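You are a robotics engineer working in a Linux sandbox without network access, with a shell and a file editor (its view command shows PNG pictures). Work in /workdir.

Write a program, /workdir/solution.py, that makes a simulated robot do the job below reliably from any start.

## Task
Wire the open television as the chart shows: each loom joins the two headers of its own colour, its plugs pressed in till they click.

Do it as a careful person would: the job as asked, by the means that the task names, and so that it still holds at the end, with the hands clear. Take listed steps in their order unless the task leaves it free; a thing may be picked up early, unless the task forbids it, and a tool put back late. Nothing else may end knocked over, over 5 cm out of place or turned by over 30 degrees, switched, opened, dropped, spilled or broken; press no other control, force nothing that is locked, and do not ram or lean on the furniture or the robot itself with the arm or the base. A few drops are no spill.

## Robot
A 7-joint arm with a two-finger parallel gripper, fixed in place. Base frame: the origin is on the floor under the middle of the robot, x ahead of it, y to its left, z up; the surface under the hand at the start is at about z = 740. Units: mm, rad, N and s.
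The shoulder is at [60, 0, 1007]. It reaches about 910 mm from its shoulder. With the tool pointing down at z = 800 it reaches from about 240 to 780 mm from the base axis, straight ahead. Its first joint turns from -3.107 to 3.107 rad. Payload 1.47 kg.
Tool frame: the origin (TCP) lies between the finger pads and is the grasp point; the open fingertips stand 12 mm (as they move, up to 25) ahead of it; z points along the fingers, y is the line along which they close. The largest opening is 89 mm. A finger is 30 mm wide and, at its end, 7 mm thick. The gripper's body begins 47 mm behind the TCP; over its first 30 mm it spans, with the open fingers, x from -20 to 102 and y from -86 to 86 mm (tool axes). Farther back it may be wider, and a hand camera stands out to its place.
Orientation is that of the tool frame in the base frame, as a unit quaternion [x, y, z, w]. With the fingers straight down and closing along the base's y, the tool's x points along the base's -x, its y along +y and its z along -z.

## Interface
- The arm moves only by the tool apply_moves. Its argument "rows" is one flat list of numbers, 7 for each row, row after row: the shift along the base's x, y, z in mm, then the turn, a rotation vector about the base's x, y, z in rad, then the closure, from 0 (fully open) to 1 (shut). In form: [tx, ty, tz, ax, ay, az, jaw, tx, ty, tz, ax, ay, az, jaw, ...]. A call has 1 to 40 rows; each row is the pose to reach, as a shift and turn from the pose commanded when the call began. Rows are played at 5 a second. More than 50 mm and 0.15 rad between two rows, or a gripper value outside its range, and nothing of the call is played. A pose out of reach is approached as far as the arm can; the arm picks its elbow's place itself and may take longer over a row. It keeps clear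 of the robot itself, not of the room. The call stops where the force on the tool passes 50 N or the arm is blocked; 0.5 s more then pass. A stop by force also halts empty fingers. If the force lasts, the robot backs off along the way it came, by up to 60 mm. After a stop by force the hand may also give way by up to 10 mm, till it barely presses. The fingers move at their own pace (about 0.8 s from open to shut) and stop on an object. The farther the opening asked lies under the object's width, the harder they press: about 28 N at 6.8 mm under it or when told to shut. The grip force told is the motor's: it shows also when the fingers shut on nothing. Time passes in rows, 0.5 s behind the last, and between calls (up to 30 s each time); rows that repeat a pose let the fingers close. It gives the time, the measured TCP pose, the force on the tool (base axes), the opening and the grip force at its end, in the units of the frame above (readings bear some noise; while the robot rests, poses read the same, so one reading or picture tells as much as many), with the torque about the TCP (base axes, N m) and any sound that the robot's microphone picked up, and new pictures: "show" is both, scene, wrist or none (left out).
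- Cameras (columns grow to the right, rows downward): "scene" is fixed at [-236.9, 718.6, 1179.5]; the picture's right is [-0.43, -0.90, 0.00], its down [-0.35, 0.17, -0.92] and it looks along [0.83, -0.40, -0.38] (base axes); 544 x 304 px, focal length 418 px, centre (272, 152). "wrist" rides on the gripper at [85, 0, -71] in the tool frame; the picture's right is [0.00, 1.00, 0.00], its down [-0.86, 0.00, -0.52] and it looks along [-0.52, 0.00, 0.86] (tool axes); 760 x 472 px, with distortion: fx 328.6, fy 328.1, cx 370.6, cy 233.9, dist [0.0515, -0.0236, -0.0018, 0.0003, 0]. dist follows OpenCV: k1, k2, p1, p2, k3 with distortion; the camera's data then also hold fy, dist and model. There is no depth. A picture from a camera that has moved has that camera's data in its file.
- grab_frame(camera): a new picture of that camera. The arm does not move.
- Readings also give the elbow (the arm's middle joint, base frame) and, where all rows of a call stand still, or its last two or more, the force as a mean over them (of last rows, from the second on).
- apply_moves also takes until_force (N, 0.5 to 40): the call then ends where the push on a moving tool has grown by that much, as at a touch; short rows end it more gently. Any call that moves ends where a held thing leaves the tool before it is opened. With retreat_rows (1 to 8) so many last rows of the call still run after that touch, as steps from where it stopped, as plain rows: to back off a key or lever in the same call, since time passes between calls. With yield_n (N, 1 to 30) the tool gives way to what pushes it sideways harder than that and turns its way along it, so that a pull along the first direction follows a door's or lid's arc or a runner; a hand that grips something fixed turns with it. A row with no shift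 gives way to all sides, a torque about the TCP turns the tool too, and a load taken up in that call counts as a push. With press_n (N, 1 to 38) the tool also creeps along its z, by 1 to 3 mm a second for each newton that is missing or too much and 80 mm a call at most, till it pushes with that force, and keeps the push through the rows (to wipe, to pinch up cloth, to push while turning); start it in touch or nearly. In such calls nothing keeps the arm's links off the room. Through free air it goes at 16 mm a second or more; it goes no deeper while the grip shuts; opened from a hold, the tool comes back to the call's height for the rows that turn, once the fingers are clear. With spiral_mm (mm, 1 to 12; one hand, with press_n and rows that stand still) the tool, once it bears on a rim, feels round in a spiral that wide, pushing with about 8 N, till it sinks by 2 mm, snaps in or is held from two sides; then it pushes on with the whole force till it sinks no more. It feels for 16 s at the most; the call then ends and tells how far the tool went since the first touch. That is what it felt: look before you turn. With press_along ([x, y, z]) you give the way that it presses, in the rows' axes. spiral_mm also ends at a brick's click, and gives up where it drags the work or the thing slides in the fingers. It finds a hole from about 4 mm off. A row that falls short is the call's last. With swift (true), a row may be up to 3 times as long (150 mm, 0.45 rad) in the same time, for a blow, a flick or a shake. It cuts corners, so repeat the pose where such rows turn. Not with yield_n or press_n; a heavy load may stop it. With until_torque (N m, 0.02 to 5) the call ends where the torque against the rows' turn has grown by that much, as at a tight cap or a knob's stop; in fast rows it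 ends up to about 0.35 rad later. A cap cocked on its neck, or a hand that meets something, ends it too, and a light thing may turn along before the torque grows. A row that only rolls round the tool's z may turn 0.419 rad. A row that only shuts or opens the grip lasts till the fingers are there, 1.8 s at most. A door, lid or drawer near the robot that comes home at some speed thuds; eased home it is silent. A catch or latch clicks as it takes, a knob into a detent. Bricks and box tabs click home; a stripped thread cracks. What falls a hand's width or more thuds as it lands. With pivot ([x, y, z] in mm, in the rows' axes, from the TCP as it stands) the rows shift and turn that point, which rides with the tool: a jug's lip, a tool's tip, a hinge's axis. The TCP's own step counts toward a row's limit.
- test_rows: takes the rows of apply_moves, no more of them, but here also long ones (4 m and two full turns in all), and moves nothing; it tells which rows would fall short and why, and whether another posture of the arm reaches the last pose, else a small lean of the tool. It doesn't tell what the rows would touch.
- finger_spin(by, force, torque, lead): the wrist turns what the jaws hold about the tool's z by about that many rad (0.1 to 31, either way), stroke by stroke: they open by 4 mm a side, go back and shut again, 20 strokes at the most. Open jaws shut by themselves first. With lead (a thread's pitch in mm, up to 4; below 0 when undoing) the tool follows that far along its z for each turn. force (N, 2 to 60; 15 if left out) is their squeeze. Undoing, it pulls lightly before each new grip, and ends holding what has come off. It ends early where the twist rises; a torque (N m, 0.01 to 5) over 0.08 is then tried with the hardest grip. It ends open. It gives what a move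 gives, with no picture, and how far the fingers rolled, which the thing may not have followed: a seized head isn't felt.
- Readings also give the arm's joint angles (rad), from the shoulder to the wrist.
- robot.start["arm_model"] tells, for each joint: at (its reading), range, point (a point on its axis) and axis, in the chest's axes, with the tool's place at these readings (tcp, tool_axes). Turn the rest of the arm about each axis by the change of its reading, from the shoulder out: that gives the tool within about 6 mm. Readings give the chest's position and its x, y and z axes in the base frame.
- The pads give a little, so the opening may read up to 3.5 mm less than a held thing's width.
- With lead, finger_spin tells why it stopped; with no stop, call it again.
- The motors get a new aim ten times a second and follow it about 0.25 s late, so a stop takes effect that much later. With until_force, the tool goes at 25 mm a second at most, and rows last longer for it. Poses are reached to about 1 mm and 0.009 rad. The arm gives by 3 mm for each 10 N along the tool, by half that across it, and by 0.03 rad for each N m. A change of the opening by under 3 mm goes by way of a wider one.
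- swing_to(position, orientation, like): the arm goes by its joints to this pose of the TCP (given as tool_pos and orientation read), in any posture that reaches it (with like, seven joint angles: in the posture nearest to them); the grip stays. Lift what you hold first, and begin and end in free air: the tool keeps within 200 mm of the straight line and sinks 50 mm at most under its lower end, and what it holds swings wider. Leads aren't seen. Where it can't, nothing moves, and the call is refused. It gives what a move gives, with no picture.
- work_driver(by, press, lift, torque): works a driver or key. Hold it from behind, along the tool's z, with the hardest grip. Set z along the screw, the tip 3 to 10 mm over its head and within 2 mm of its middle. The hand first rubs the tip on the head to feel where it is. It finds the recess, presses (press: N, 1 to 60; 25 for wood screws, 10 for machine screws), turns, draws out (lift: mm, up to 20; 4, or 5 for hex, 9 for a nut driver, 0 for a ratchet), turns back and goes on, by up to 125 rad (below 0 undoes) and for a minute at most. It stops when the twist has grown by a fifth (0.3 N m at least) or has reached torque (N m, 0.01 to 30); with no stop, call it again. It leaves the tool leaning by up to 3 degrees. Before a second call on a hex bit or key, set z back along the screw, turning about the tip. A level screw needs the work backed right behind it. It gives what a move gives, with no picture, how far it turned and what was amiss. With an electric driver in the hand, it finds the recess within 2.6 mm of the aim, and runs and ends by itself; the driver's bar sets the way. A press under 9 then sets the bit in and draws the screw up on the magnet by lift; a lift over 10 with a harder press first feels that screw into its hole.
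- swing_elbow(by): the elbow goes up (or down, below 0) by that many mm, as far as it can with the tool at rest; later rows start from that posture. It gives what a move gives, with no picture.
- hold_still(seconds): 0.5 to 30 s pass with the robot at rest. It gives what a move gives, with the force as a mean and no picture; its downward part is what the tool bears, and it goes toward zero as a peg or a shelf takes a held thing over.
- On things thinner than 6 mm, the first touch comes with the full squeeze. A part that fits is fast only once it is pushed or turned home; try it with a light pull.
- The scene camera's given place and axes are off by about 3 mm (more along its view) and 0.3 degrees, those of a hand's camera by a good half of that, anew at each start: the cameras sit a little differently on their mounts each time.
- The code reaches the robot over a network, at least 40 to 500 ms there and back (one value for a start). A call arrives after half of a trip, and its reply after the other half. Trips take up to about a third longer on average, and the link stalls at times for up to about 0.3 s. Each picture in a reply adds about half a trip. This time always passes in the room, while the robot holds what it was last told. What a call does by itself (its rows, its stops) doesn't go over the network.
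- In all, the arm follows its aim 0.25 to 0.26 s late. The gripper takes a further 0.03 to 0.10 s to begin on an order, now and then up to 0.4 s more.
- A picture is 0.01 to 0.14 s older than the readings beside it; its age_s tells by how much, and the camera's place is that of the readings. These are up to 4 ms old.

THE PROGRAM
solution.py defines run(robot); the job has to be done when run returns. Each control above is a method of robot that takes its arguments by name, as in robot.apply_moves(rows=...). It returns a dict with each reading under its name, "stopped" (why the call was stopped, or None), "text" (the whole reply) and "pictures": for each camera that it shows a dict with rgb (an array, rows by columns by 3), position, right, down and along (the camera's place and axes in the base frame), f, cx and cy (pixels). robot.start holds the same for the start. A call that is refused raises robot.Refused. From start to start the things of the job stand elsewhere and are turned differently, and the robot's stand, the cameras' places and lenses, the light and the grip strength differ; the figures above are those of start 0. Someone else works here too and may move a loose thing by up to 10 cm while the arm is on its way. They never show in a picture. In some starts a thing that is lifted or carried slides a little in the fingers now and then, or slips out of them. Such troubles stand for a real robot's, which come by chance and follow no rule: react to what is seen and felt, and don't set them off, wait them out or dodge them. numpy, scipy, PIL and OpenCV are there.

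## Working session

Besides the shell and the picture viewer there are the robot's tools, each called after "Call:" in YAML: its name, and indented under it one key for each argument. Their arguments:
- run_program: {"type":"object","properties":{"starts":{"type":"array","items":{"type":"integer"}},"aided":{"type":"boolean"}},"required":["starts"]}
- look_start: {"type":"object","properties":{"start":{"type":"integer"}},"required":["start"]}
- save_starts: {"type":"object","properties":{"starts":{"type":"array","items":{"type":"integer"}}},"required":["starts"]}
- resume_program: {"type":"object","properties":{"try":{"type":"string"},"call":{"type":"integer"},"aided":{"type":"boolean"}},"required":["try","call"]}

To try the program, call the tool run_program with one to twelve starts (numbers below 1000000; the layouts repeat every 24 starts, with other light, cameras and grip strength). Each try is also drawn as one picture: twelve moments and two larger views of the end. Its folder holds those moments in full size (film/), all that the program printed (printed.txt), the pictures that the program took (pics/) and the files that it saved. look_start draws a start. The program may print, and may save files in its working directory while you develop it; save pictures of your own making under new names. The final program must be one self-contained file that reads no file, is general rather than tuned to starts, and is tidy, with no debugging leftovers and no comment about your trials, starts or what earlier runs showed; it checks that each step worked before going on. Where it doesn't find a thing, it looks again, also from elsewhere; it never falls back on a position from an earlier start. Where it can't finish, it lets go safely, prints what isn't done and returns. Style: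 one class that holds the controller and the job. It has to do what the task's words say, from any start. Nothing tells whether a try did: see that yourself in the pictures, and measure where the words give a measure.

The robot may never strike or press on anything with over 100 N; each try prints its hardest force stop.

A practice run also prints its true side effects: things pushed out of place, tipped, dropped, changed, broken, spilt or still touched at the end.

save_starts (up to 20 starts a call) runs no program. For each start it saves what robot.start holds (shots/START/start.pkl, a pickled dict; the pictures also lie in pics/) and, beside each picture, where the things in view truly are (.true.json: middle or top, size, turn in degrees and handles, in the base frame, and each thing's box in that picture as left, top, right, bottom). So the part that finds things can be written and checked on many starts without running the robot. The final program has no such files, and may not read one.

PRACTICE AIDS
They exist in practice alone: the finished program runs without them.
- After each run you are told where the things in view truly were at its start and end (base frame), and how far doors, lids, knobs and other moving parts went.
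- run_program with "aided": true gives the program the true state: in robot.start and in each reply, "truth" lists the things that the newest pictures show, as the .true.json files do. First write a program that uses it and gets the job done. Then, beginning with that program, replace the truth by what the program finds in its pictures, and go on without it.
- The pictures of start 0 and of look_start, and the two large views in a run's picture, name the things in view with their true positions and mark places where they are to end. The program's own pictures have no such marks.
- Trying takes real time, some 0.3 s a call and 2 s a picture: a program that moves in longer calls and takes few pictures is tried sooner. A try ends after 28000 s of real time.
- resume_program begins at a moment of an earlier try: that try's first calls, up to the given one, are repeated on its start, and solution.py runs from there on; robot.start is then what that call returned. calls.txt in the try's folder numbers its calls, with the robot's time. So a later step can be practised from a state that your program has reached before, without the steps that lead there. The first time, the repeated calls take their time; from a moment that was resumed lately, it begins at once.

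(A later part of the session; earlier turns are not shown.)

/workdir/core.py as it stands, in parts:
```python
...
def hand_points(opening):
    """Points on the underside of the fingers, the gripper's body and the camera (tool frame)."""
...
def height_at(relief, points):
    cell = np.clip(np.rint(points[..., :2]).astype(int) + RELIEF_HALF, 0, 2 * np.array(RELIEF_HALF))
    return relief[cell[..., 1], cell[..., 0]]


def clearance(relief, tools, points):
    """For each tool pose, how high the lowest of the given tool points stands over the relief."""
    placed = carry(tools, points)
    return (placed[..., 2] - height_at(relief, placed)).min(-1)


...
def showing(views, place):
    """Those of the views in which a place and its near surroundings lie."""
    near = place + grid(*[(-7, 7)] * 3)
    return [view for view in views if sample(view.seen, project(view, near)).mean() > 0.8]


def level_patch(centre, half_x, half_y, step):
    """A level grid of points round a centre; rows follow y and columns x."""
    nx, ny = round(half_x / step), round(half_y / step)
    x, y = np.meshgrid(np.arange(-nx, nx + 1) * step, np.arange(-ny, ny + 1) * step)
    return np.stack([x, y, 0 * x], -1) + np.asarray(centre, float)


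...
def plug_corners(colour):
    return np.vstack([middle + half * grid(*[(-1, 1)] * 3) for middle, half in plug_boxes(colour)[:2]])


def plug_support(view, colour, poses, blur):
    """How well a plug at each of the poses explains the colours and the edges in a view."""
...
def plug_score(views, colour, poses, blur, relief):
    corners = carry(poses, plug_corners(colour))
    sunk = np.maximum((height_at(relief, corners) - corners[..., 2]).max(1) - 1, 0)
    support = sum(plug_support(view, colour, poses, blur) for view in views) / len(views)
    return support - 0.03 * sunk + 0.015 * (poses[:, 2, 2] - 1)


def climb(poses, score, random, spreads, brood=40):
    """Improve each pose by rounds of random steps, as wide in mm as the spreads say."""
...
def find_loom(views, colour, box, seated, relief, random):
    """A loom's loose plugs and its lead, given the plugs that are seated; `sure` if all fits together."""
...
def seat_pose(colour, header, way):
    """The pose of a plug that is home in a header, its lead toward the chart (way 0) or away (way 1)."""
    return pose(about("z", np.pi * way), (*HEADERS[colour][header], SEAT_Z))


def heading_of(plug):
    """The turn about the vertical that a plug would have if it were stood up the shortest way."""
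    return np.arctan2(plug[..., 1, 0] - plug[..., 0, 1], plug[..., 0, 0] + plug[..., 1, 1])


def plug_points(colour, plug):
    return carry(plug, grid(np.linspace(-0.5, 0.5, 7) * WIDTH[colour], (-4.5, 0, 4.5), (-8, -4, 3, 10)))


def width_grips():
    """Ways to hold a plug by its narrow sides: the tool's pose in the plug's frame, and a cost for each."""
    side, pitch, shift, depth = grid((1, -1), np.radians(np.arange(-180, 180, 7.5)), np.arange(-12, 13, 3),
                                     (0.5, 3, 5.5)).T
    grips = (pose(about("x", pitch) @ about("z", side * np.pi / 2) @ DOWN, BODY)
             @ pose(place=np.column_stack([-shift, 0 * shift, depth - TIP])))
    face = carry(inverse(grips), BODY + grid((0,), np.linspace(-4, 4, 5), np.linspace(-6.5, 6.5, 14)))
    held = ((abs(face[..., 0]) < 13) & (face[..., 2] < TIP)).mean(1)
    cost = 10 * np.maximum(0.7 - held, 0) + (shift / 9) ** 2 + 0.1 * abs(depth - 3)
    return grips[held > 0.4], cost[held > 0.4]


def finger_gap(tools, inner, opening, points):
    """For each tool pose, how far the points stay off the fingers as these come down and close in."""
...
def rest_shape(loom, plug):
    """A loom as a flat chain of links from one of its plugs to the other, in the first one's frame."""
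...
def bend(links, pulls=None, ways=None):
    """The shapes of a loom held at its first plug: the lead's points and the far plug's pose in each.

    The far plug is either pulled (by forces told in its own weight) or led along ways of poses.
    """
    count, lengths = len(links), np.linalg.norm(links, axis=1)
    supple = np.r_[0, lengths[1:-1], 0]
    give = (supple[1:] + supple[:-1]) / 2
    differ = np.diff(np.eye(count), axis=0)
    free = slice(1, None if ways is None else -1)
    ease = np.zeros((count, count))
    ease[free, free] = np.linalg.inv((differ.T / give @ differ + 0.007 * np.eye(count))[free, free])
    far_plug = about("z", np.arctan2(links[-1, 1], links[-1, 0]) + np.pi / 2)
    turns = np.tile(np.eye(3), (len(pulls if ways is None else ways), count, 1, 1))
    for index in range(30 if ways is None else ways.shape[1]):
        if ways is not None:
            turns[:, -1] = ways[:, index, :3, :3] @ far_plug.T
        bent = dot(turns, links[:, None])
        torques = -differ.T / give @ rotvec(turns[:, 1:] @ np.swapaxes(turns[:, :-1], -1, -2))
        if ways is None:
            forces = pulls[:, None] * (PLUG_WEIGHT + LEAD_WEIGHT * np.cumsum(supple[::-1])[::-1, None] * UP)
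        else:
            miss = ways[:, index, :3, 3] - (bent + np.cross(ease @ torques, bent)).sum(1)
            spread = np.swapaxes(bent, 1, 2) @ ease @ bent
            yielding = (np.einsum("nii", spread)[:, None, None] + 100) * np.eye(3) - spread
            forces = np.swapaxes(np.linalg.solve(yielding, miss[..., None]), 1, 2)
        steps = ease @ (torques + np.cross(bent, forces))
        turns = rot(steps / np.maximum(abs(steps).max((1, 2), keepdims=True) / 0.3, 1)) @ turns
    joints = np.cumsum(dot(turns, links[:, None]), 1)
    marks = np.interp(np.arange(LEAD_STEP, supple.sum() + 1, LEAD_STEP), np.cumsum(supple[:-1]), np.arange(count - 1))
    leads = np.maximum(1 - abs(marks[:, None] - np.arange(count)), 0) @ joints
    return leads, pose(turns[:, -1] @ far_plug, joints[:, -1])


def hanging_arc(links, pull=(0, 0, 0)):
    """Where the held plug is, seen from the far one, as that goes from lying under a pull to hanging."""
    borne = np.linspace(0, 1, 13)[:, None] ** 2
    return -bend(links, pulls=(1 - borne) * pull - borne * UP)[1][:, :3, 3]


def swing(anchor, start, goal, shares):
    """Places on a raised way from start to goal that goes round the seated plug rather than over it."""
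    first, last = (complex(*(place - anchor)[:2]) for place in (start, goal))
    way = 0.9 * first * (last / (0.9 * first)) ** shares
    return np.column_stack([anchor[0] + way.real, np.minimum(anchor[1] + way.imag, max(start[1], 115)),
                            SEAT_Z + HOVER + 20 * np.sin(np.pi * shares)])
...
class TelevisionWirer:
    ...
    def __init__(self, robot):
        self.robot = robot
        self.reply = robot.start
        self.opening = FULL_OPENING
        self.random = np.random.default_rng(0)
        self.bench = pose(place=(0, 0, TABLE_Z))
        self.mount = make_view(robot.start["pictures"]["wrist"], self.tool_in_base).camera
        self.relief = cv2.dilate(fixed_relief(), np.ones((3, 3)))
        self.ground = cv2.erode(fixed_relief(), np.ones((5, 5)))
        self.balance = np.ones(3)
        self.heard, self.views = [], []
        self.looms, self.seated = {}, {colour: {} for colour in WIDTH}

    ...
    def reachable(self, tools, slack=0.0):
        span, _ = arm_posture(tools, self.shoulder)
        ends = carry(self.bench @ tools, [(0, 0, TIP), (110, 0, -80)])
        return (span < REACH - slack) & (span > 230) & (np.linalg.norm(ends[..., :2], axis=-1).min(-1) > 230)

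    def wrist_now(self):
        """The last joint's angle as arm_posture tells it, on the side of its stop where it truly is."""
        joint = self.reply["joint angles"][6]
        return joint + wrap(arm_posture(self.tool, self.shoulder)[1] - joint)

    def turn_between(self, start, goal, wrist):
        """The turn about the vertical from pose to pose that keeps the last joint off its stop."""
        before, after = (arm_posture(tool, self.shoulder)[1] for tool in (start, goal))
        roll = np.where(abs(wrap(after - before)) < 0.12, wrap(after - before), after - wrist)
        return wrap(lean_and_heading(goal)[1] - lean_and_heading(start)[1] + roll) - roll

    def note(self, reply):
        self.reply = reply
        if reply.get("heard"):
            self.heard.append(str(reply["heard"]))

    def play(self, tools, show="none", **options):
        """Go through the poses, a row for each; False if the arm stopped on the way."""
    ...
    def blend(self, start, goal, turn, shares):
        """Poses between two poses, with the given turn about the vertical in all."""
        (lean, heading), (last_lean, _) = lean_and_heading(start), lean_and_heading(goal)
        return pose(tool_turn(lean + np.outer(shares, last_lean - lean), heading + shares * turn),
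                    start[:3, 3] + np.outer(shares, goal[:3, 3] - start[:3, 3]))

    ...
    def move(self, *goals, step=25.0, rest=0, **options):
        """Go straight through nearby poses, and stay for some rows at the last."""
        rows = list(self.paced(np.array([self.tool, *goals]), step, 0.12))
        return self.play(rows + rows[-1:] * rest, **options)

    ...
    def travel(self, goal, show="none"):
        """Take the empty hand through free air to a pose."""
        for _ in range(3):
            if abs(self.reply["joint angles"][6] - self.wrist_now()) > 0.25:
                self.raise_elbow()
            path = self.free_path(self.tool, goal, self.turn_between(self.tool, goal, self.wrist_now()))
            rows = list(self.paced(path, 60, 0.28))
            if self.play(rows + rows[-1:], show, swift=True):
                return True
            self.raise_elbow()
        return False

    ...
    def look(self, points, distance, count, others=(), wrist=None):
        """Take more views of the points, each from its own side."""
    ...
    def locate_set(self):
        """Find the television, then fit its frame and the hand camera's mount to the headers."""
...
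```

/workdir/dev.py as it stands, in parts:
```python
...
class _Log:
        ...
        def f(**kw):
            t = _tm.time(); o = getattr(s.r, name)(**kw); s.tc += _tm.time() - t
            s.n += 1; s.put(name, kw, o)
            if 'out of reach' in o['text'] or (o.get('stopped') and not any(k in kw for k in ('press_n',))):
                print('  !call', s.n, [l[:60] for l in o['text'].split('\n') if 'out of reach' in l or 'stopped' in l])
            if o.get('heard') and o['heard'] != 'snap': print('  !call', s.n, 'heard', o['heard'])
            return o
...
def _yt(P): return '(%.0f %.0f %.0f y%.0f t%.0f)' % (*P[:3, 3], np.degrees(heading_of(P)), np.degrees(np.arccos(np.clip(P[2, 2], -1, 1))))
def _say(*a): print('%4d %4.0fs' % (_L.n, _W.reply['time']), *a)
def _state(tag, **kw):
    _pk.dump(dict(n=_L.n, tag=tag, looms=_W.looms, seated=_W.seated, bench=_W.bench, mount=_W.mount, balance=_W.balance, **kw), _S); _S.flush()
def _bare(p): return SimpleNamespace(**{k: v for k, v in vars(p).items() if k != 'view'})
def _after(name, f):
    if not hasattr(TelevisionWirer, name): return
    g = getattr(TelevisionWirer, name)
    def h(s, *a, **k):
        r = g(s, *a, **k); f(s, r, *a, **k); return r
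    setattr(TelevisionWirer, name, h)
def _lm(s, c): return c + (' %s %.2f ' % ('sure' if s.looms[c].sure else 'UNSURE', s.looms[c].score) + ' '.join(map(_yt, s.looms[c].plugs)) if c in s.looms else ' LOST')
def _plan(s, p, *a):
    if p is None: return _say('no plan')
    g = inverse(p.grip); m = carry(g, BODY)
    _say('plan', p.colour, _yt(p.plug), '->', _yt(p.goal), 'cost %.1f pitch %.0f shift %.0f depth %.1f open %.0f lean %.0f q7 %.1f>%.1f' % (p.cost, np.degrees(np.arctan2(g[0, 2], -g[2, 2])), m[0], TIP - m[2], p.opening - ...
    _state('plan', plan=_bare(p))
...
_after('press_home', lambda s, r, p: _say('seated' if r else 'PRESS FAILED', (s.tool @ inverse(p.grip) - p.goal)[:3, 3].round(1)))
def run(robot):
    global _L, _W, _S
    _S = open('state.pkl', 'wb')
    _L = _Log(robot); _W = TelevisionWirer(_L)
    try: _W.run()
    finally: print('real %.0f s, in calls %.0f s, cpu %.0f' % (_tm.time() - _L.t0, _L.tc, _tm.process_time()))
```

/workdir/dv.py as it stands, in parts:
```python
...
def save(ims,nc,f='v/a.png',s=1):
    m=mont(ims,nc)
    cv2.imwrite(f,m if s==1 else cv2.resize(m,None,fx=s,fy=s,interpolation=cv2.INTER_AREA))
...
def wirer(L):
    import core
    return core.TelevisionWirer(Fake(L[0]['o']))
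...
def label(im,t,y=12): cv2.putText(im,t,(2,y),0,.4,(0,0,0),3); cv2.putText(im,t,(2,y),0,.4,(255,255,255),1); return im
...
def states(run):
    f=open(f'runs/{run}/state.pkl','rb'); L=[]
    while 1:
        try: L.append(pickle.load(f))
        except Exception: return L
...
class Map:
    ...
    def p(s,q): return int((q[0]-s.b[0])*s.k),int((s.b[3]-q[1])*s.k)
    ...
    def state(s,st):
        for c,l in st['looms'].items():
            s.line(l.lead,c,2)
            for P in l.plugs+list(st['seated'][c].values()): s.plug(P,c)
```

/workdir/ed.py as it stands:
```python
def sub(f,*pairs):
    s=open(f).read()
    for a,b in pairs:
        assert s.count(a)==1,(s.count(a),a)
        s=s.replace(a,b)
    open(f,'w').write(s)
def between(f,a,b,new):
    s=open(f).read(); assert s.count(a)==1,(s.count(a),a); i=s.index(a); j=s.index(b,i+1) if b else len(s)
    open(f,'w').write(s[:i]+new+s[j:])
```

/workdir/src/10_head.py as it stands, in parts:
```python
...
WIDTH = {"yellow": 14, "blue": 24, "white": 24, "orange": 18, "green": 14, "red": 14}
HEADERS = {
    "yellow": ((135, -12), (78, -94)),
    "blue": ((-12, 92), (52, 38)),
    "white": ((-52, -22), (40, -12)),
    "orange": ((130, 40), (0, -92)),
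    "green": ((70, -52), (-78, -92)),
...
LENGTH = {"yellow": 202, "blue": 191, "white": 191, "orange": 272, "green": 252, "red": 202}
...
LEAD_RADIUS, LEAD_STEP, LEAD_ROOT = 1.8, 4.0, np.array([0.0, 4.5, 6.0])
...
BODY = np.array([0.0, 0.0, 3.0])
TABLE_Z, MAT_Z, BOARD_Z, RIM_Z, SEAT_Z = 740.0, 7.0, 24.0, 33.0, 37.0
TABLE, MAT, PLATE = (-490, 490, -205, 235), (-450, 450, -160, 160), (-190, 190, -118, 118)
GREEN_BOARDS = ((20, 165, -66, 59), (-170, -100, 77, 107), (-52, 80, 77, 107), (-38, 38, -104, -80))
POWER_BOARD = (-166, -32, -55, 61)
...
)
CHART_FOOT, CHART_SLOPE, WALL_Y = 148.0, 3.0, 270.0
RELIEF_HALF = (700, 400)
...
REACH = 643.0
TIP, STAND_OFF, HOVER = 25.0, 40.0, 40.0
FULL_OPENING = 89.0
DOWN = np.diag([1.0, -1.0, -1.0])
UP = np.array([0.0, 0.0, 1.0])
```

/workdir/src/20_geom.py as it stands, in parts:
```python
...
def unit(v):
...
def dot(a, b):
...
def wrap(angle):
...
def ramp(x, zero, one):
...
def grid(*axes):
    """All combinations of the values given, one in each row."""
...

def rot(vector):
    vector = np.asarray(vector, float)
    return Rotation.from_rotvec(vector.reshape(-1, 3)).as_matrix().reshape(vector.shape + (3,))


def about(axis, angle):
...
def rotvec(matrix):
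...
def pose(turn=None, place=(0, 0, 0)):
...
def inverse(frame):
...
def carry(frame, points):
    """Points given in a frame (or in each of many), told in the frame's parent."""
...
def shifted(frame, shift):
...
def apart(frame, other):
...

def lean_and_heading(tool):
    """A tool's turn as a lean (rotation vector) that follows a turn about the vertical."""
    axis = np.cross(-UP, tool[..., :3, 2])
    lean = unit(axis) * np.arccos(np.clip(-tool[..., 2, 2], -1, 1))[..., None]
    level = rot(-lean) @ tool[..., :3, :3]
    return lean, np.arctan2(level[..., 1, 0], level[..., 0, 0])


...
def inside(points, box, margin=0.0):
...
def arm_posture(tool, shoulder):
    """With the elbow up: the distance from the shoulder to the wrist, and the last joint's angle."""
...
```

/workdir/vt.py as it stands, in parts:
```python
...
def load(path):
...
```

View /workdir/v/a.png

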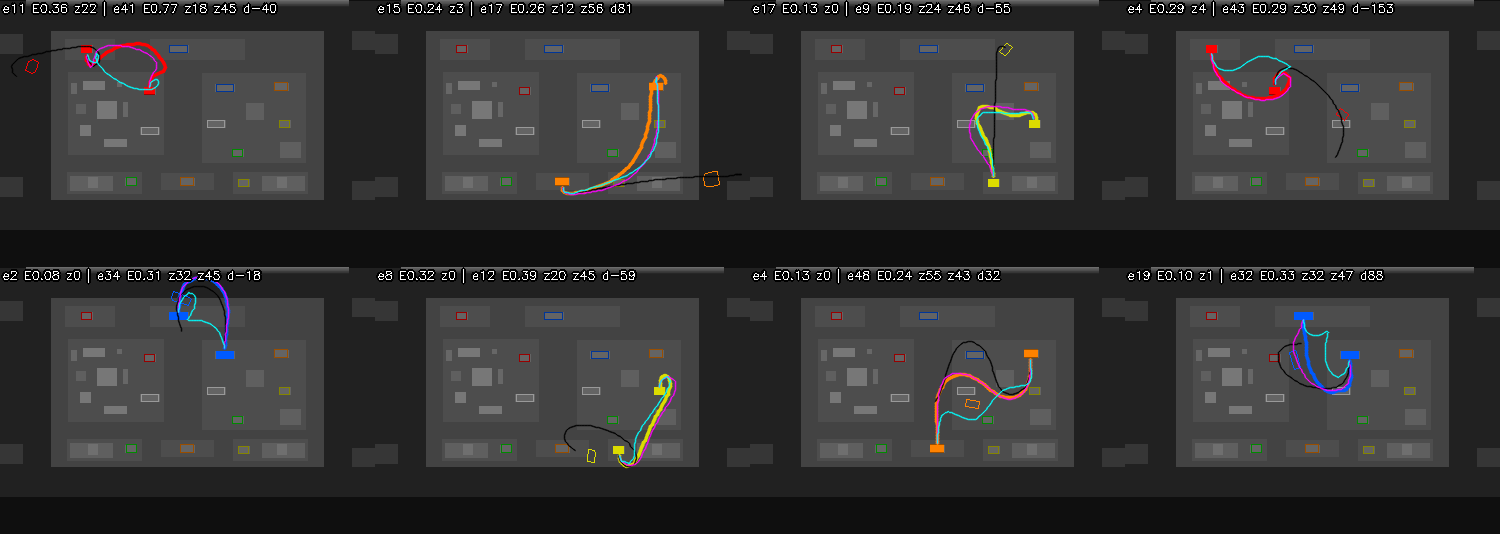

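```bash
cd /workdir && python - <<'E'
from ed import *
sub('src/55_rod.py',
('''"""The shapes of a loom held at its first plug: the lead's points and the far plug's pose in each.''','''"""Shapes of a loom held at its first plug: in each the lead's points, the far plug and the strain.'''),
("""        torques = -differ.T / give @ rotvec(turns[:, 1:] @ np.swapaxes(turns[:, :-1], -1, -2))
""","""        kinks = rotvec(turns[:, 1:] @ np.swapaxes(turns[:, :-1], -1, -2))
        torques = -differ.T / give @ kinks
"""),
("    return leads, pose(turns[:, -1] @ far_plug, joints[:, -1])","    return leads, pose(turns[:, -1] @ far_plug, joints[:, -1]), dot(kinks, kinks) @ (1 / give)"))
sub('src/20_geom.py',("def rot(vector):",'''def rings(radii, count):
    """The level shift of zero, then so many shifts round each circle."""
    radius, angle = grid(radii, np.arange(count) * 2 * np.pi / count).T
    return np.vstack([np.zeros(3), np.column_stack([radius * np.cos(angle), radius * np.sin(angle), 0 * angle])])


def rot(vector):'''),
("def lean_and_heading(tool):",'''def lean_of(tool):
    return np.arccos(np.clip(-tool[..., 2, 2], -1, 1))


def lean_and_heading(tool):'''),
("""    axis = np.cross(-UP, tool[..., :3, 2])
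    lean = unit(axis) * np.arccos(np.clip(-tool[..., 2, 2], -1, 1))[..., None]
""","""    lean = unit(np.cross(-UP, tool[..., :3, 2])) * lean_of(tool)[..., None]
"""))
sub('src/50_grip.py',
("np.radians(np.arange(-180, 180, 7.5)), np.arange(-12, 13, 3),","np.radians(np.arange(-45, 46, 7.5)), np.arange(-9, 10, 3),"),
("(0.5, 3, 5.5)).T","(1, 3, 5.5)).T"),
("    return grips[held > 0.4], cost[held > 0.4]\n",'''    return grips, cost


def lead_picks(point, run):
    """Tool poses that pinch a lead at a point, and a cost for each."""
    across = unit(np.cross(run, UP))
    side, roll, pitch, depth = grid((0, np.pi), np.arange(-0.75, 0.8, 0.25), (-0.6, -0.3, 0, 0.3, 0.6), (1, 3, 5)).T
    turns = np.column_stack([run, across, np.cross(run, across)]) @ about("x", roll) @ about("y", pitch)
    picks = pose(turns @ about("z", side), point) @ pose(place=np.outer(depth - TIP, UP))
    return picks, 2 * ramp(depth, 4, 1) + abs(pitch)


def plug_gap(colour, place, points):
    """How far, seen from above, the points lie from a plug that stands square at a place."""
    return np.linalg.norm(np.maximum(abs(points[..., :2] - place) - (WIDTH[colour] / 2, 4.5), 0), axis=-1)
'''))
sub('src/60_ctrl.py',
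("""        self.heard, self.views = [], []
""","""        self.heard, self.views, self.missed_picks, self.missed_seats = "", [], [], []
"""),
("""        if reply.get("heard"):
            self.heard.append(str(reply["heard"]))
""","""        self.heard += str(reply.get("heard") or "")
"""),
("""            if self.play(rows + rows[-1:], show, swift=True):""","""            if self.play(rows + rows[-1:] * (1 if show == "none" else 4), show, swift=True):"""),
)
sub('src/10_head.py',("FULL_OPENING = 89.0","FULL_OPENING = 89.0\nTOUCH, TUG = 3.5, 4.5"),
("CHART_FOOT, CHART_SLOPE","ZONES = ((-480, -190, -200, 200), (190, 480, -200, 200), (-170, 170, -130, 120))\nCHART_FOOT, CHART_SLOPE"))
E
cat > src/65_know.py <<'E'

    # ------------------------------------------------------------------------- knowing the looms

    def loom_points(self, colour):
        loom = self.looms[colour]
        return np.vstack([loom.lead] + [plug_points(colour, plug) for plug in loom.ends])

    def find(self, colour, views, box=None):
        """A loom as the views show it, sought in the box or else near where it was."""
        if box is None:
            points = self.loom_points(colour)
            box = np.column_stack([points.min(0) - 90, points.max(0) + 90]).ravel()[:4]
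        return find_loom(views, colour, box, list(self.seated[colour].values()), self.ground, self.random)

    def search(self, zones):
        """Look over parts of the table till the places of all looms are known."""
        for zone in zones:
            wanted = [colour for colour in WIDTH if colour not in self.looms or not self.looms[colour].sure]
            if all(colour in self.looms and self.looms[colour].score > 1 for colour in wanted):
                break
            views = self.look(grid(zone[:2], np.linspace(*zone[2:], 3), (10,)), 300, 3)
            for colour in wanted:
                loom, known = self.find(colour, views, np.add(zone, (-40, 40, -50, 40))), self.looms.get(colour)
                if loom and loom.score + loom.sure > (known.score + known.sure if known else 0.8):
                    self.looms[colour] = loom

    def study(self, colour):
        """Look closely at a loom and its neighbours; it is forgotten if it isn't seen near where it was."""
        views, points = [], self.loom_points(colour)
        for count in (3, 2, 3):
            distance = np.clip(0.75 * np.linalg.norm(np.ptp(points, axis=0)) + 70, 190, 300)
            views = self.views = self.look(points, distance, count, views)[-4:]
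            loom = self.find(colour, views)
            if loom is None:
                break
            self.looms[colour] = loom
            points = self.loom_points(colour)
            if loom.sure:
                break
        near = cKDTree(points)
        for other in self.looms:
            if other != colour and near.query(self.loom_points(other))[0].min() < 45:
                seen = self.find(other, views)
                if seen and seen.sure:
                    self.looms[other] = seen
        if not self.seated[colour] and (loom is None or loom.score < 0.8):
            del self.looms[colour]

    def obstacles(self, held=None, colours=WIDTH):
        """Points on the plugs but the given one and on the stiff roots of seated leads; points on the leads."""
        hard, soft = [np.empty((0, 3))], [np.empty((0, 3))]
        for colour, loom in self.looms.items():
            seats = list(self.seated[colour].values())
            hard += [plug_points(colour, plug) for plug in loom.plugs + seats if plug is not held]
            hard += [root - LEAD_RADIUS * UP for root in (loom.lead[:5], loom.lead[-5:])[:len(seats)]]
            soft += [loom.lead] * (colour in colours)
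        return np.vstack(hard), np.vstack(soft)

    def burden(self, colour):
        """How many other loose looms lie over a loom or its headers."""
        points = np.vstack([self.loom_points(colour)]
                           + [level_patch((*place, BOARD_Z), 16, 8, 4).reshape(-1, 3) for place in HEADERS[colour]])
        count = 0
        for other in self.looms:
            if other != colour and len(self.seated[other]) < 2:
                above = self.loom_points(other)[:, None] - points
                count += ((np.linalg.norm(above[..., :2], axis=2) < 3) & (above[..., 2] > 1)).any()
        return count

    def seat_scores(self, seats, distance):
        """Look at the given headers: for each, how well the pictures show its plug in it."""
        poses = np.array([self.seated[colour][header] for colour, header in seats])
        views = self.look(carry(poses, grid(*[(-10, 10)] * 3)).reshape(-1, 3), distance, 3)
        return [np.mean([plug_support(view, colour, seat[None], 0.6)[0] for view in showing(views, seat[:3, 3])] or [0])
                for (colour, _), seat in zip(seats, poses)]

    def inspect(self):
        """Make sure that the plugs that clicked are still in their headers; False if one has come out."""
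        seats = [(colour, header) for colour in WIDTH for header in self.seated[colour]]
        doubts = [seat for seat, score in zip(seats, self.seat_scores(seats, 240) if seats else ()) if score < 0.12]
        gone = [seat for seat in doubts if self.seat_scores([seat], 170)[0] < -0.03]
        for colour, header in gone:
            del self.seated[colour][header]
        return not gone
E
cat > src/70_plan.py <<'E'

    # ----------------------------------------------------------------------------------- planning

    def posture_cost(self, tools):
        """How awkward the tool poses are for the arm; infinite where it can't take them."""
        span, joint = arm_posture(tools, self.shoulder)
        lean = lean_of(tools)
        cost = 4 * lean ** 2 + 0.8 * lean + 5 * ramp(abs(joint), 2.8, 3.1) + 3 * ramp(span, REACH - 12, REACH)
        return np.where(self.reachable(tools) & (lean < 1), cost, np.inf)

    def pick_cost(self, tools, width, opening, hard, soft):
        """How risky it is to come down to each tool pose and shut the fingers on a thing so wide."""
        room = np.minimum(clearance(self.relief, tools, hand_points(opening)), finger_gap(tools, opening, opening, hard))
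        cost = (self.posture_cost(tools) + 3 * ramp(room, 3.5, 0.5) + 3 * (finger_gap(tools, 0, opening, hard) < 0)
                + 4 * ramp(finger_gap(tools, width, opening, soft), 3.5, -3))
        for missed in self.missed_picks:
            cost += 1.5 * (apart(tools, missed) < 25) + 3 * (apart(tools, missed) < 5)
        return np.where((room > 0.5) & self.reachable(tools @ pose(place=(0, 0, -STAND_OFF))), cost, np.inf)

    def best_picks(self, colour, plug, grips):
        """For each grip: the best tool pose to take the plug with it, the opening for it and the cost."""
        width, obstacles = WIDTH[colour], self.obstacles(plug)
        picks, openings, costs = plug @ grips, np.zeros(len(grips)), np.full(len(grips), np.inf)
        for skew in np.roll(rings((0.16, 0.32), 4), 1, axis=1):
            angle = np.linalg.norm(skew)
            opening = width + 7 + 12 * angle
            tools = plug @ pose(rot(skew), BODY) @ pose(place=-BODY) @ grips
            cost = self.pick_cost(tools, width, opening, *obstacles) + 1.5 * width * angle ** 2 + 2 * angle
            better = cost < costs
            picks[better], openings[better], costs[better] = tools[better], opening, cost[better]
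        return picks, openings, costs

    def seating_cost(self, colour, plug, seat, grips):
        """For each grip, how awkward it is to press the plug home with it."""
        tools, opening = seat @ grips, WIDTH[colour] + 7
        hard, soft = self.obstacles(plug, set(WIDTH) - {colour})
        room = np.minimum(clearance(self.relief, tools, hand_points(opening)) - 1.5,
                          finger_gap(tools, opening, opening, hard))
        cost = (self.posture_cost(tools) + np.maximum(2 - room, 0) * 1.5
                + ramp(finger_gap(tools, WIDTH[colour], opening, soft), 2, -4)
                + 2.5 * sum(np.allclose(seat, missed) for missed in self.missed_seats))
        return np.where((room > -2) & self.reachable(shifted(tools, 20 * UP)), cost, np.inf)

    def landing_cost(self, colour, leads, places):
        """How hard it will be to see and take a plug, with its lead, at each place where it may be laid."""
        around = places[:, None] + rings((10, 20, 30), 12)
        height = height_at(self.relief, around)
        trouble = (2.5 * (height > BOARD_Z + 1) + 4 * (height > RIM_Z) + 10 * (height > 45)
                   + 3 * (height > np.percentile(height, 25, axis=1, keepdims=True) + 9)
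                   + 20 * ~inside(around, TABLE, -10) + 5 * (around[..., 1] > 115)
                   + 5 * sum(plug_gap(colour, place, around) < 8 for place in HEADERS[colour]))
        trouble += {"green": 3 * sum(inside(around, board) for board in GREEN_BOARDS), "white": 2 * (height == 20),
                    "orange": 2 * inside(around, POWER_BOARD)}.get(colour, 0)
        cost = 0
        for other in set(self.looms) - {colour}:
            near = cKDTree(self.loom_points(other)[:, :2])
            trouble += 5 * (near.query(around[..., :2])[0] < 8)
            cost += (near.query(leads[..., :2])[0].min(1) < 8) * (0.3 if len(self.seated[other]) == 2 else 2)
        span, _ = arm_posture(pose(DOWN, places * (1, 1, 0) + 80 * UP), self.shoulder)
        return cost + trouble.mean(1) + 6 * ramp(span, REACH - 25, REACH + 60)

    def layings(self, colour, links, held):
        """Ways for a loom to lie, each under its own pull, with one plug standing at the given pose."""
        pulls = rings((0.15, 0.35), 8)
        leads, plugs, _ = bend(links, pulls=np.vstack([pulls, pulls - 0.1 * UP]))
        sagged, leads, plugs = plugs[len(pulls):], carry(held, leads[:len(pulls)] + LEAD_ROOT * UP), held @ plugs[:len(pulls)]
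        plugs[:, 2, 3] = height_at(self.ground, plugs[:, :3, 3]) + 10
        tilts = sagged[:, 2, :2] / sagged[:, 2, 3:] * (held - plugs)[:, 2, 3:] / (0.35, 0.6)
        costs = (self.landing_cost(colour, leads, plugs[:, :3, 3]) + np.minimum(dot(tilts, tilts), 4)
                 + 5 * dot(pulls, pulls) + apart(plugs, plugs[0]) / 150)
        return [SimpleNamespace(pull=pull, lead=lead, plug=plug, cost=cost)
                for pull, lead, plug, cost in zip(pulls, leads, plugs, costs)]

    def routes(self, colour, links, anchor, start, seat):
        """The turns that take a loom's second plug to its seat, and how awkwardly the lead lies after each."""
        turns = wrap(heading_of(seat) - heading_of(start)) + 2 * np.pi * np.arange(-1, 2)
        shares = ramp(np.arange(40), 3, 25)
        places = swing(anchor[:3, 3], start[:3, 3], seat[:3, 3], shares)
        places[28:, 2] = SEAT_Z
        leads, _, strain = bend(links, ways=inverse(anchor) @ pose(about("z", heading_of(start) + np.outer(turns, shares)),
                                                                   places))
        costs = 8 * strain + abs(leads[..., 2]).max(1) / 30 + 0.12 * turns ** 2
        leads = carry(anchor, leads + LEAD_ROOT * UP)
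        for other, header in itertools.product(WIDTH, (0, 1)):
            gap = plug_gap(other, HEADERS[other][header], leads[:, 8:-8] if other == colour else leads).min(1)
            taken = header in self.seated[other] or np.allclose(HEADERS[other][header], anchor[:2, 3])
            costs += ramp(gap, 8, 0) if taken else 7 * ramp(gap, 26, 2) ** 2
        return turns, leads, costs + 2 * ramp(leads[..., 1].max(1), CHART_FOOT, CHART_FOOT + 40)

    def plan_seating(self, colour):
        """The cheapest way to take one of a loom's loose plugs and press it into a free header."""
        loom, anchor = self.looms[colour], next(iter(self.seated[colour].values()), None)
        grips, grip_costs = width_grips()
        best = SimpleNamespace(cost=np.inf, risk=np.inf)
        for plug in loom.plugs:
            picks, openings, risks = self.best_picks(colour, plug, grips)
            links = rest_shape(loom, plug if anchor is None else loom.ends[0])
            for header, way in itertools.product({0, 1} - set(self.seated[colour]), (0, 1)):
                seat = seat_pose(colour, header, way)
                costs = grip_costs + risks + self.seating_cost(colour, plug, seat, grips)
                turns = self.turn_between(picks, seat @ grips, arm_posture(picks, self.shoulder)[1])
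                if anchor is None:
                    laying = min(self.layings(colour, links, seat), key=lambda one: one.cost)
                    costs += laying.cost + 0.1 * abs(turns) + min(
                        self.routes(colour, links, seat, laying.plug, seat_pose(colour, 1 - header, last))[2].min()
                        for last in (0, 1))
                else:
                    windings, leads, route_costs = self.routes(colour, links, anchor, plug, seat)
                    route = abs(turns[:, None] - windings).argmin(1)
                    costs += route_costs[route]
                    laying = SimpleNamespace(lead=leads[route[costs.argmin()]])
                index = costs.argmin()
                if costs[index] < best.cost:
                    best = SimpleNamespace(colour=colour, plug=plug, width=WIDTH[colour], pick=picks[index],
                                           opening=openings[index], grip=grips[index], links=links, header=header,
                                           goal=seat, laying=laying, cost=costs[index],
                                           risk=(grip_costs + risks)[index])
        return best

    def plan_shifting(self, colour):
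        """The cheapest way to take a loom by its lead, near a loose plug, in order to lay it out better."""
        loom, anchored = self.looms[colour], len(self.seated[colour])
        hard = np.vstack(self.obstacles(None, set(WIDTH) - {colour}))
        best = SimpleNamespace(risk=np.inf)
        for end, index, opening in itertools.product(range(anchored, 2), range(4, len(loom.lead) - 14, 2), (16, 11)):
            plug, (lead, support) = loom.ends[end], (part[::1 - 2 * end] for part in (loom.lead, loom.support))
            picks, risks = lead_picks(lead[index - 2:index + 3].mean(0), unit(lead[index + 3] - lead[index - 3]))
            grips = inverse(plug) @ picks
            risks += (self.pick_cost(picks, 0, opening, hard, hard) + index / 6 + (opening < 16)
                      + 6 * ramp(support[index - 3:index + 4].mean(), 0.5, 0) + 4 * ramp(lean_of(grips), 0.5, 2.2))
            if risks.min() < best.risk:
                best = SimpleNamespace(colour=colour, plug=plug, width=2 * LEAD_RADIUS, pick=picks[risks.argmin()],
                                       opening=opening, grip=grips[risks.argmin()], header=None, risk=risks.min(),
                                       links=rest_shape(loom, loom.ends[0] if anchored else plug))
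        return best

    def plan_rest(self, plan):
        """Choose a clear place where the held plug is set down, as upright as the grip allows."""
        colour = plan.colour
        if self.seated[colour]:
            layings = self.layings(colour, plan.links, self.looms[colour].ends[0])
            goals = np.array([laying.plug for laying in layings])
            costs = np.array([laying.cost for laying in layings])
        else:
            x, y, heading = grid((-380, -320, -260, 260, 320, 380), (-50, 0, 50), np.arange(8) * np.pi / 4).T
            goals = pose(about("z", heading), np.column_stack([x, y, 0 * x + MAT_Z + 10]))
            lead, far, _ = bend(plan.links, pulls=np.zeros((1, 3)))
            leads, plugs = carry(goals, lead[0] + LEAD_ROOT * UP), goals @ far
            layings = [SimpleNamespace(pull=np.zeros(3), lead=lead, plug=plug) for lead, plug in zip(leads, plugs)]
            costs = sum(self.landing_cost(colour, leads, ends[:, :3, 3]) for ends in (goals, plugs))
        lean = lean_and_heading(goals @ plan.grip)[0]
        goals[:, :3, :3] = rot(-unit(lean) * max(lean_of(plan.grip) - 0.7, 0)) @ goals[:, :3, :3]
        room = np.minimum(clearance(self.relief, goals @ plan.grip, hand_points(plan.width + 7)) - 1,
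                          clearance(self.relief, goals, plug_corners(colour)))
        goals[:, 2, 3] += 1 - room
        tools = goals @ plan.grip
        costs += (np.minimum(self.posture_cost(tools), 50) + apart(tools, self.tool) / 300
                  + 0.2 * self.turn_between(self.tool, tools, self.wrist_now()) ** 2)
        plan.goal, plan.laying = goals[costs.argmin()], layings[costs.argmin()]

    def side_approach(self, plan, tried):
        """The level shift from which the plug is best slid over its header, so as to push leads off it."""
        colour, seat = plan.colour, shifted(plan.goal, 8 * UP)
        hard, soft = self.obstacles(plan.plug, set(WIDTH) - {colour})
        nose = grid(np.linspace(-0.5, 0.5, 7) * (plan.width - 2), (-3, 3), (-10,))

        def cost(offset):
            plugs = shifted(seat, np.outer(np.linspace(1, 0, 9), offset))
            gaps = plug_gap(colour, plugs[:, None, :2, 3], soft).min(1, initial=99)
            room = min(clearance(self.relief, plugs, nose).min(),
                       plug_gap(colour, plugs[:-1, None, :2, 3], hard).min(initial=99) - 1,
                       finger_gap(plugs @ plan.grip, plan.width, plan.width, hard).min())
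            length = np.linalg.norm(offset)
            return (6 * ramp(gaps[0], 3.5 + length / 6, 0.5) + length * (1 + 3 * (gaps < 2).mean()) / 40 + 9 * (room < 0.5)
                    + sum(3 * ramp(np.linalg.norm(unit(offset) - unit(other)), 1.2, 0) for other in tried))

        return min(rings((12, 18, 24, 32), 16), key=cost)
E
cat > src/75_act.py <<'E'

    # ----------------------------------------------------------------------------------- handling

    def grip_to(self, opening):
        self.opening = opening
        self.play([self.tool] * 2)

    def holding(self, width):
        return max(width - 3.6, 0.8) < self.reply["opening"] < width + 1.6

    def within_reach(self, tools):
        """The poses, each leaned about its fingertips or drawn forward as little as reach and room ask."""
        tips = carry(tools, (0, 0, TIP))
        outward = unit(np.cross(tips - self.shoulder, UP))
        ways = grid(np.arange(0, 0.8, 0.04), (0, 0.08, 0.16, 0.3), (0, 15, 40, 80))
        ways = ways[np.argsort(ways @ (1, 1, 0.008))]
        out = []
        for tool, tip, axis in zip(tools, tips, outward):
            trials = pose(rot(np.outer(ways[:, 0], axis) + np.outer(ways[:, 1], (1, 0, 0))),
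                          tip - np.outer(ways[:, 2], (0, 1, 0))) @ shifted(tool, -tip)
            good = self.reachable(trials, 2) & (clearance(self.relief, trials, hand_points(0)[-24:]) > 5)
            out.append(trials[good.argmax()])
        return np.array(out)

    def let_go(self, width):
        """Open the fingers a little and draw them back and up."""
        self.grip_to(min(max(width + 7, self.reply["opening"] + 5 * (self.opening == 0)), FULL_OPENING))
        back = self.tool @ pose(place=(0, 0, -20))
        self.move(*self.within_reach(np.array([back, shifted(back, 55 * UP)])), step=15)

    def confirm_plug(self, plan):
        """Check from close by that the plug is still there, and bring the pick in line with it."""
        view = self.view()
        views = showing(self.views, plan.plug[:3, 3]) + [view]
        poses, _ = climb(plan.plug[None], lambda poses: plug_score(views, plan.colour, poses, 0.4, self.ground),
                         self.random, (0.5, 0.4, 0.3, 0.2, 0.15), 80)
        plan.pick = poses[0] @ inverse(plan.plug) @ plan.pick
        return plug_support(view, plan.colour, poses, 0.4)[0] > 0.1

    def take(self, plan):
        """Go down on a plug or its lead and shut the fingers; True if they hold it."""
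        self.opening = plan.opening
        before = plan.pick @ pose(place=(0, 0, -STAND_OFF))
        if not (self.travel(self.within_reach(shifted(before, 30 * UP)[None])[0]) and self.move(before, rest=3)
                and (plan.header is None or self.confirm_plug(plan))):
            return False
        self.move(plan.pick @ pose(place=(0, 0, -20)), step=12, rest=2)
        self.move(plan.pick, step=4, rest=1, until_force=TOUCH)
        if apart(self.tool, plan.pick) > 3:
            return False
        self.grip_to(0)
        return self.holding(plan.width)

    def carry_through(self, tools, step, **options):
        """Go through the poses with the held thing; False if it is held back or lost."""
        width = self.reply["opening"]
        return self.move(*self.within_reach(tools), step=step, **options) and self.holding(width)

    def transfer(self, plan):
        """Carry the held plug to a place over its goal, in a way that lays its lead out as planned."""
        loom, laying = self.looms[plan.colour], plan.laying
        start, end = self.tool, shifted(plan.goal @ plan.grip, HOVER * UP)
        middle = inverse(plan.grip)[:3, 3]
        here, there, shares = carry(start, middle), carry(end, middle), np.linspace(0, 1, 25)
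        tools = self.blend(start, end, self.turn_between(start, end, self.wrist_now()), shares)
        loom.lead = laying.lead
        if self.seated[plan.colour]:
            loom.ends[1] = plan.plug = plan.goal
            loom.plugs = [plan.goal]
            tools = shifted(tools, swing(loom.ends[0][:3, 3], here, there, shares) - carry(tools, middle))
            return self.carry_through(np.array([shifted(start, 10 * UP), *tools]), 10, until_force=TUG)
        loom.ends = loom.plugs = [plan.goal, laying.plug]
        plan.plug = plan.goal
        rise = hanging_arc(plan.links) @ about("z", heading_of(start @ inverse(plan.grip))).T
        rise = here + np.vstack([12 * UP, rise[rise[:, 2] > 20] - rise[0]])
        fall = laying.plug[:3, 3] + hanging_arc(plan.links, laying.pull) @ about("z", heading_of(plan.goal)).T
        fall = np.vstack([there, fall[fall[:, 2] > there[2] + 8]])[::-1]
        height = max(rise[-1, 2] + 70, fall[0, 2] + 55, 0.6 * LENGTH[plan.colour] + 80)
        places = np.linspace((*rise[-1, :2], height), (*fall[0, :2], height), len(shares))
        return (self.carry_through(shifted(start, rise - here), 10, until_force=TUG)
                and self.carry_through(shifted(tools, places - carry(tools, middle)), 22, rest=2)
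                and self.carry_through(shifted(end, fall - there), 12))

    def press_home(self, plan):
        """Slide the held plug over its header and press till it clicks."""
        seat, tried = plan.goal @ plan.grip, []
        for spiral in (4, 7):
            tried.append(self.side_approach(plan, tried))
            side = tried[-1]
            self.move(shifted(seat, side + HOVER * UP), shifted(seat, side + 22 * UP), step=12, rest=2)
            self.move(*shifted(seat, np.array([side, -3 * unit(side), 0 * side]) + 8 * UP), step=4, rest=2,
                      until_force=TOUCH)
            if self.reply["stopped"]:
                self.move(shifted(self.tool, 4 * UP), shifted(seat, (self.tool - seat)[2, 3] * UP + 4 * UP), step=4,
                          rest=2, until_force=2 * TOUCH)
            if self.holding(plan.width) and np.linalg.norm((self.tool - seat)[:2, 3]) < 3:
                self.play([self.tool] * 5, press_n=15, spiral_mm=spiral, press_along=[0, 0, -1])
                if "snap" in str(self.reply.get("heard")):
                    return True
            self.move(shifted(self.tool, 10 * UP), shifted(seat, HOVER * UP), step=10)
            if not self.holding(plan.width):
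                break
        return False

    def set_down(self, plan):
        """Put the held plug down in a clear place, or where it is if its lead holds it back."""
        self.plan_rest(plan)
        if self.transfer(plan):
            goal = plan.goal @ plan.grip
        else:
            held = carry(inverse(plan.grip), plug_corners(plan.colour))
            room = clearance(self.relief, self.tool, np.vstack([held, hand_points(plan.width + 7)]))
            goal = shifted(self.tool, (1 - room) * UP)
        if self.holding(plan.width):
            self.move(goal, step=5, until_force=TOUCH)

    def handle(self, plan):
        """Take what the plan says, seat it if it has a header or else set it down, and let go."""
        if not self.take(plan):
            self.missed_picks.append(plan.pick)
        elif plan.header is not None and self.transfer(plan) and self.press_home(plan):
            self.seated[plan.colour][plan.header] = plan.goal
            self.looms[plan.colour].plugs = self.looms[plan.colour].plugs[1:]
        elif self.holding(plan.width):
            if plan.header is not None:
                self.missed_seats.append(plan.goal)
            self.set_down(plan)
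        self.let_go(plan.width)

    def press_again(self, colour):
        """Press on a loom's seated plugs with the shut fingertips."""
        for seat in self.seated[colour].values():
            tools = seat @ pose(about("z", np.arange(4) * np.pi / 2) @ DOWN, (TIP + 10) * UP)
            tool = tools[self.posture_cost(tools).argmin()]
            self.opening = 0
            if self.travel(shifted(tool, 55 * UP)):
                self.move(shifted(tool, 3 * UP), step=5, until_force=TOUCH)
                self.play([self.tool] * 8, press_n=14)
                self.move(shifted(tool, 55 * UP))
E
cat > src/80_job.py <<'E'

    # ------------------------------------------------------------------------------------ the job

    def unfinished(self):
        return [colour for colour in WIDTH if len(self.seated[colour]) < 2]

    def next_loom(self, colours):
        """A loom that is half in goes first; else the one that lies free and will be least in the way."""
        return next((colour for colour in colours if self.seated[colour]), None) or min(
            colours, key=lambda colour: (6 * self.burden(colour) + min(self.plan_seating(colour).cost, 15)
                                         + LENGTH[colour] / 50))

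    def wire(self, colour):
        """Work on a loom till both its plugs are home, it is lost from sight or the tries are spent."""
        shifts = 0
        for _ in range(8):
            self.study(colour)
            if colour not in self.looms or colour not in self.unfinished():
                return
            plan, worth = self.plan_seating(colour), 4.5 + 3 * shifts
            if plan.risk > worth:
                shifting = self.plan_shifting(colour)
                if plan.risk > worth + shifting.risk / 2:
                    plan, shifts = shifting, shifts + 1
            if np.isfinite(plan.risk):
                self.heard = ""
                self.handle(plan)
                if "pop" in self.heard and self.inspect():
                    for other in WIDTH:
                        self.press_again(other)

    def run(self):
        try:
            if self.locate_set():
                self.search(ZONES)
                for _ in range(3):
                    waiting = self.unfinished()
                    while set(waiting) & set(self.looms):
                        colour = self.next_loom([colour for colour in waiting if colour in self.looms])
                        waiting.remove(colour)
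                        self.wire(colour)
                        if colour not in self.looms:
                            self.search(sorted(ZONES, key=lambda zone: abs(np.mean(zone[:2]) - self.tool[0, 3])))
                    self.inspect()
                    if not self.unfinished():
                        break
                    self.search(ZONES)
        except self.robot.Refused as refusal:
            print("A move was refused:", refusal)
            self.let_go(self.reply["opening"])
        for colour in self.unfinished():
            print(f"Not done: {2 - len(self.seated[colour])} of the {colour} loom's plugs not seated.")
E
python - <<'E'
from ed import *
between('dev.py',"def _plan(s, p, *a):","def run(robot):",'''def _plan(s, p):
    g = inverse(p.grip); m = carry(g, BODY)
    if p.header is None: _say('SHIFT', p.colour, _yt(p.plug), 'risk %.1f at %.0f lean %.0f' % (p.risk, np.linalg.norm(m - (0, 0, TIP)), np.degrees(lean_of(p.pick))))
    else: _say('plan', _yt(p.plug), '->', _yt(p.goal), 'cost %.1f risk %.1f pitch %.0f shift %.0f depth %.1f open %.0f lean %.0f q7 %.1f>%.1f' % (p.cost, p.risk, np.degrees(np.arctan2(g[0, 2], -g[2, 2])), m[0], TIP - m[2], p.opening - p.width, np.degrees(lean_of(p.pick)), arm_posture(p.pick, s.shoulder)[1], arm_posture(p.goal @ p.grip, s.shoulder)[1]), ('land ' + _yt(p.laying.plug) + ' %.1f pull %.2f' % (p.laying.cost, np.linalg.norm(p.laying.pull))) if hasattr(p.laying, 'plug') else '')
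    _state('plan', plan=_bare(p))
def _before(name, f):
    g = getattr(TelevisionWirer, name)
    def h(s, *a, **k):
        f(s, *a, **k); return g(s, *a, **k)
    setattr(TelevisionWirer, name, h)
_before('handle', _plan)
_after('locate_set', lambda s, r: _pk.dump((s.bench, s.mount), open('cal.pkl', 'wb')))
_after('search', lambda s, r, z: (_say('search', ' | '.join(_lm(s, c) for c in s.unfinished())), _state('survey')))
_after('study', lambda s, r, c, *a: (_say('study', _lm(s, c)), _state('study', colour=c)))
_after('plan_rest', lambda s, r, p: (_say('REST', _yt(p.goal)), _state('rest', plan=_bare(p))))
_after('side_approach', lambda s, r, p, t: (t or r.any()) and _say('SWEEP', len(t), r[:2].round()))
_after('seat_scores', lambda s, r, a, d: _say('seats', np.round(r, 2)))
_after('confirm_plug', lambda s, r, p: r or _say('NOT CONFIRMED'))
_after('take', lambda s, r, p: r or _say('TAKE FAILED', s.reply['opening']))
_after('transfer', lambda s, r, *a: r or _say('TRANSFER FAILED', s.reply['opening'], s.reply['stopped']))
_after('press_home', lambda s, r, p: _say('seated' if r else 'PRESS FAILED', (s.tool @ inverse(p.grip) - p.goal)[:3, 3].round(1)))
''')
sub('dev.py',("    finally: print(","    finally: _state('end'); print('SEATED', sum(map(len, _W.seated.values())), 'at', _W.reply['time']); print("))
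E
tail -8 dev.py; cat ed.py; ./build.sh dev
cat > /tmp/g.py <<'E'
from dv import *
from core import *
ims=[]
for run in ('014_start0','014_start5','014_start8','014_start17'):
    S=states(run); W=wirer([pickle.load(open(f'runs/{run}/log.pkl','rb'))]); W.bench=S[0]['bench']
    looms={}
    for st in S:
        for c,l in st['looms'].items():
            if c not in looms and len(l.plugs)==2: l.ends=list(l.plugs); looms[c]=l
    W.looms=looms; m=Map((-330,330,-210,190),1.1); txt=[]
    while set(W.unfinished())&set(looms):
        t=time.time(); c=W.next_loom([c for c in W.unfinished() if c in looms]); p=W.plan_seating(c); t=time.time()-t
        t1=time.time(); q=W.plan_shifting(c); t1=time.time()-t1; W.plan_rest(q)
        if not np.isfinite(p.cost): print(run,c,'inf',q.risk); del looms[c]; continue
        l=looms[c]; l.lead=p.laying.lead; l.ends=[p.goal,p.laying.plug]; l.plugs=l.ends[1:]; W.seated[c][p.header]=p.goal; l.support=np.ones(len(l.lead))
        m.plug(p.laying.plug,c,fill=False)
        p2=W.plan_seating(c); q2=W.plan_shifting(c); W.plan_rest(q2)
        print(run,c,'cost %.1f risk %.1f lay %.1f pull %.2f | cost %.1f risk %.1f | shift %.1f %.1f | t %.1f %.1f'%(p.cost,p.risk,p.laying.cost,np.linalg.norm(p.laying.pull),p2.cost,p2.risk,q.risk,q2.risk,t,t1),W.side_approach(p2,[]))
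        l.lead=p2.laying.lead; l.ends[1]=p2.goal; l.plugs=[]; W.seated[c][p2.header]=p2.goal; txt.append(c)
    m.state(dict(looms=looms,seated=W.seated)); ims.append(label(m.im,' '.join(txt)))
save(ims,2)
E
python /tmp/g.py
```

```text
_after('transfer', lambda s, r, *a: r or _say('TRANSFER FAILED', s.reply['opening'], s.reply['stopped']))
_after('press_home', lambda s, r, p: _say('seated' if r else 'PRESS FAILED', (s.tool @ inverse(p.grip) - p.goal)[:3, 3].round(1)))
def run(robot):
    global _L, _W, _S
    _S = open('state.pkl', 'wb')
    _L = _Log(robot); _W = TelevisionWirer(_L)
    try: _W.run()
    finally: _state('end'); print('SEATED', sum(map(len, _W.seated.values())), 'at', _W.reply['time']); print('real %.0f s, in calls %.0f s, cpu %.0f' % (_tm.time() - _L.t0, _L.tc, _tm.process_time()))
def sub(f,*pairs):
    s=open(f).read()
    for a,b in pairs:
        assert s.count(a)==1,(s.count(a),a)
        s=s.replace(a,b)
    open(f,'w').write(s)
def between(f,a,b,new):
    s=open(f).read(); assert s.count(a)==1,(s.count(a),a); i=s.index(a); j=s.index(b,i+1) if b else len(s)
    open(f,'w').write(s[:i]+new+s[j:])
1485 solution.py
014_start0 white cost 3.9 risk 0.2 lay 2.3 pull 0.35 | cost 2.6 risk 1.5 | shift 3.9 1.0 | t 8.3 0.4 [0. 0. 0.]
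014_start0 green cost 3.5 risk 0.1 lay 0.1 pull 0.00 | cost 5.1 risk 1.3 | shift 2.8 0.7 | t 6.0 0.7 [0. 0. 0.]
014_start0 red cost 3.7 risk 0.6 lay 1.5 pull 0.35 | cost 1.3 risk 0.3 | shift 6.8 1.3 | t 4.7 0.5 [0. 0. 0.]
014_start0 yellow cost 3.0 risk 1.1 lay 1.4 pull 0.00 | cost 0.8 risk 0.4 | shift 2.1 3.0 | t 2.9 0.4 [0. 0. 0.]
014_start0 blue cost 3.5 risk 0.1 lay 2.3 pull 0.15 | cost 5.0 risk 3.8 | shift 1.2 4.3 | t 2.0 0.3 [0. 0. 0.]
014_start0 orange cost 7.3 risk 2.2 lay 3.2 pull 0.35 | cost 3.8 risk 1.4 | shift 3.5 0.7 | t 2.8 0.5 [0. 0. 0.]
014_start5 red cost 1.9 risk 0.2 lay 0.6 pull 0.15 | cost 1.1 risk 0.0 | shift 1.0 1.0 | t 8.3 0.4 [0. 0. 0.]Traceback (most recent call last):
  File "/tmp/g.py", line 12, in <module>
    t=time.time(); c=W.next_loom([c for c in W.unfinished() if c in looms]); p=W.plan_seating(c); t=time.time()-t
                     ~~~~~~~~~~~^^^^^^^^^^^^^^^^^^^^^^^^^^^^^^^^^^^^^^^^^^^
  File "/workdir/core.py", line 1382, in next_loom
    return next((colour for colour in colours if self.seated[colour]), None) or min(
                                                                                ~~~^
        colours, key=lambda colour: (6 * self.burden(colour) + min(self.plan_seating(colour).cost, 15)
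        ^^^^^^^^^^^^^^^^^^^^^^^^^^^^^^^^^^^^^^^^^^^^^^^^^^^^^^^^^^^^^^^^^^^^^^^^^^^^^^^^^^^^^^^^^^^^^^
                                     + LENGTH[colour] / 50))
                                     ^^^^^^^^^^^^^^^^^^^^^^^
  File "/workdir/core.py", line 1383, in <lambda>
    colours, key=lambda colour: (6 * self.burden(colour) + min(self.plan_seating(colour).cost, 15)
                                                               ~~~~~~~~~~~~~~~~~^^^^^^^^
  File "/workdir/core.py", line 1160, in plan_seating
    laying = min(self.layings(colour, links, seat), key=lambda one: one.cost)
                 ~~~~~~~~~~~~^^^^^^^^^^^^^^^^^^^^^
  File "/workdir/core.py", line 1126, in layings
    costs = (self.landing_cost(colour, leads, plugs[:, :3, 3]) + np.minimum(dot(tilts, tilts), 4)
             ~~~~~~~~~~~~~~~~~^^^^^^^^^^^^^^^^^^^^^^^^^^^^^^^^
  File "/workdir/core.py", line 1115, in landing_cost
    cost += (near.query(leads[..., :2])[0].min(1) < 8) * (0.3 if len(self.seated[other]) == 2 else 2)
numpy._core._exceptions._UFuncOutputCastingError: Cannot cast ufunc 'add' output from dtype('float64') to dtype('int64') with casting rule 'same_kind'
```

View /workdir/v/a.png

```text
The path /workdir/v/a.png does not exist. Please provide a valid path.
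```

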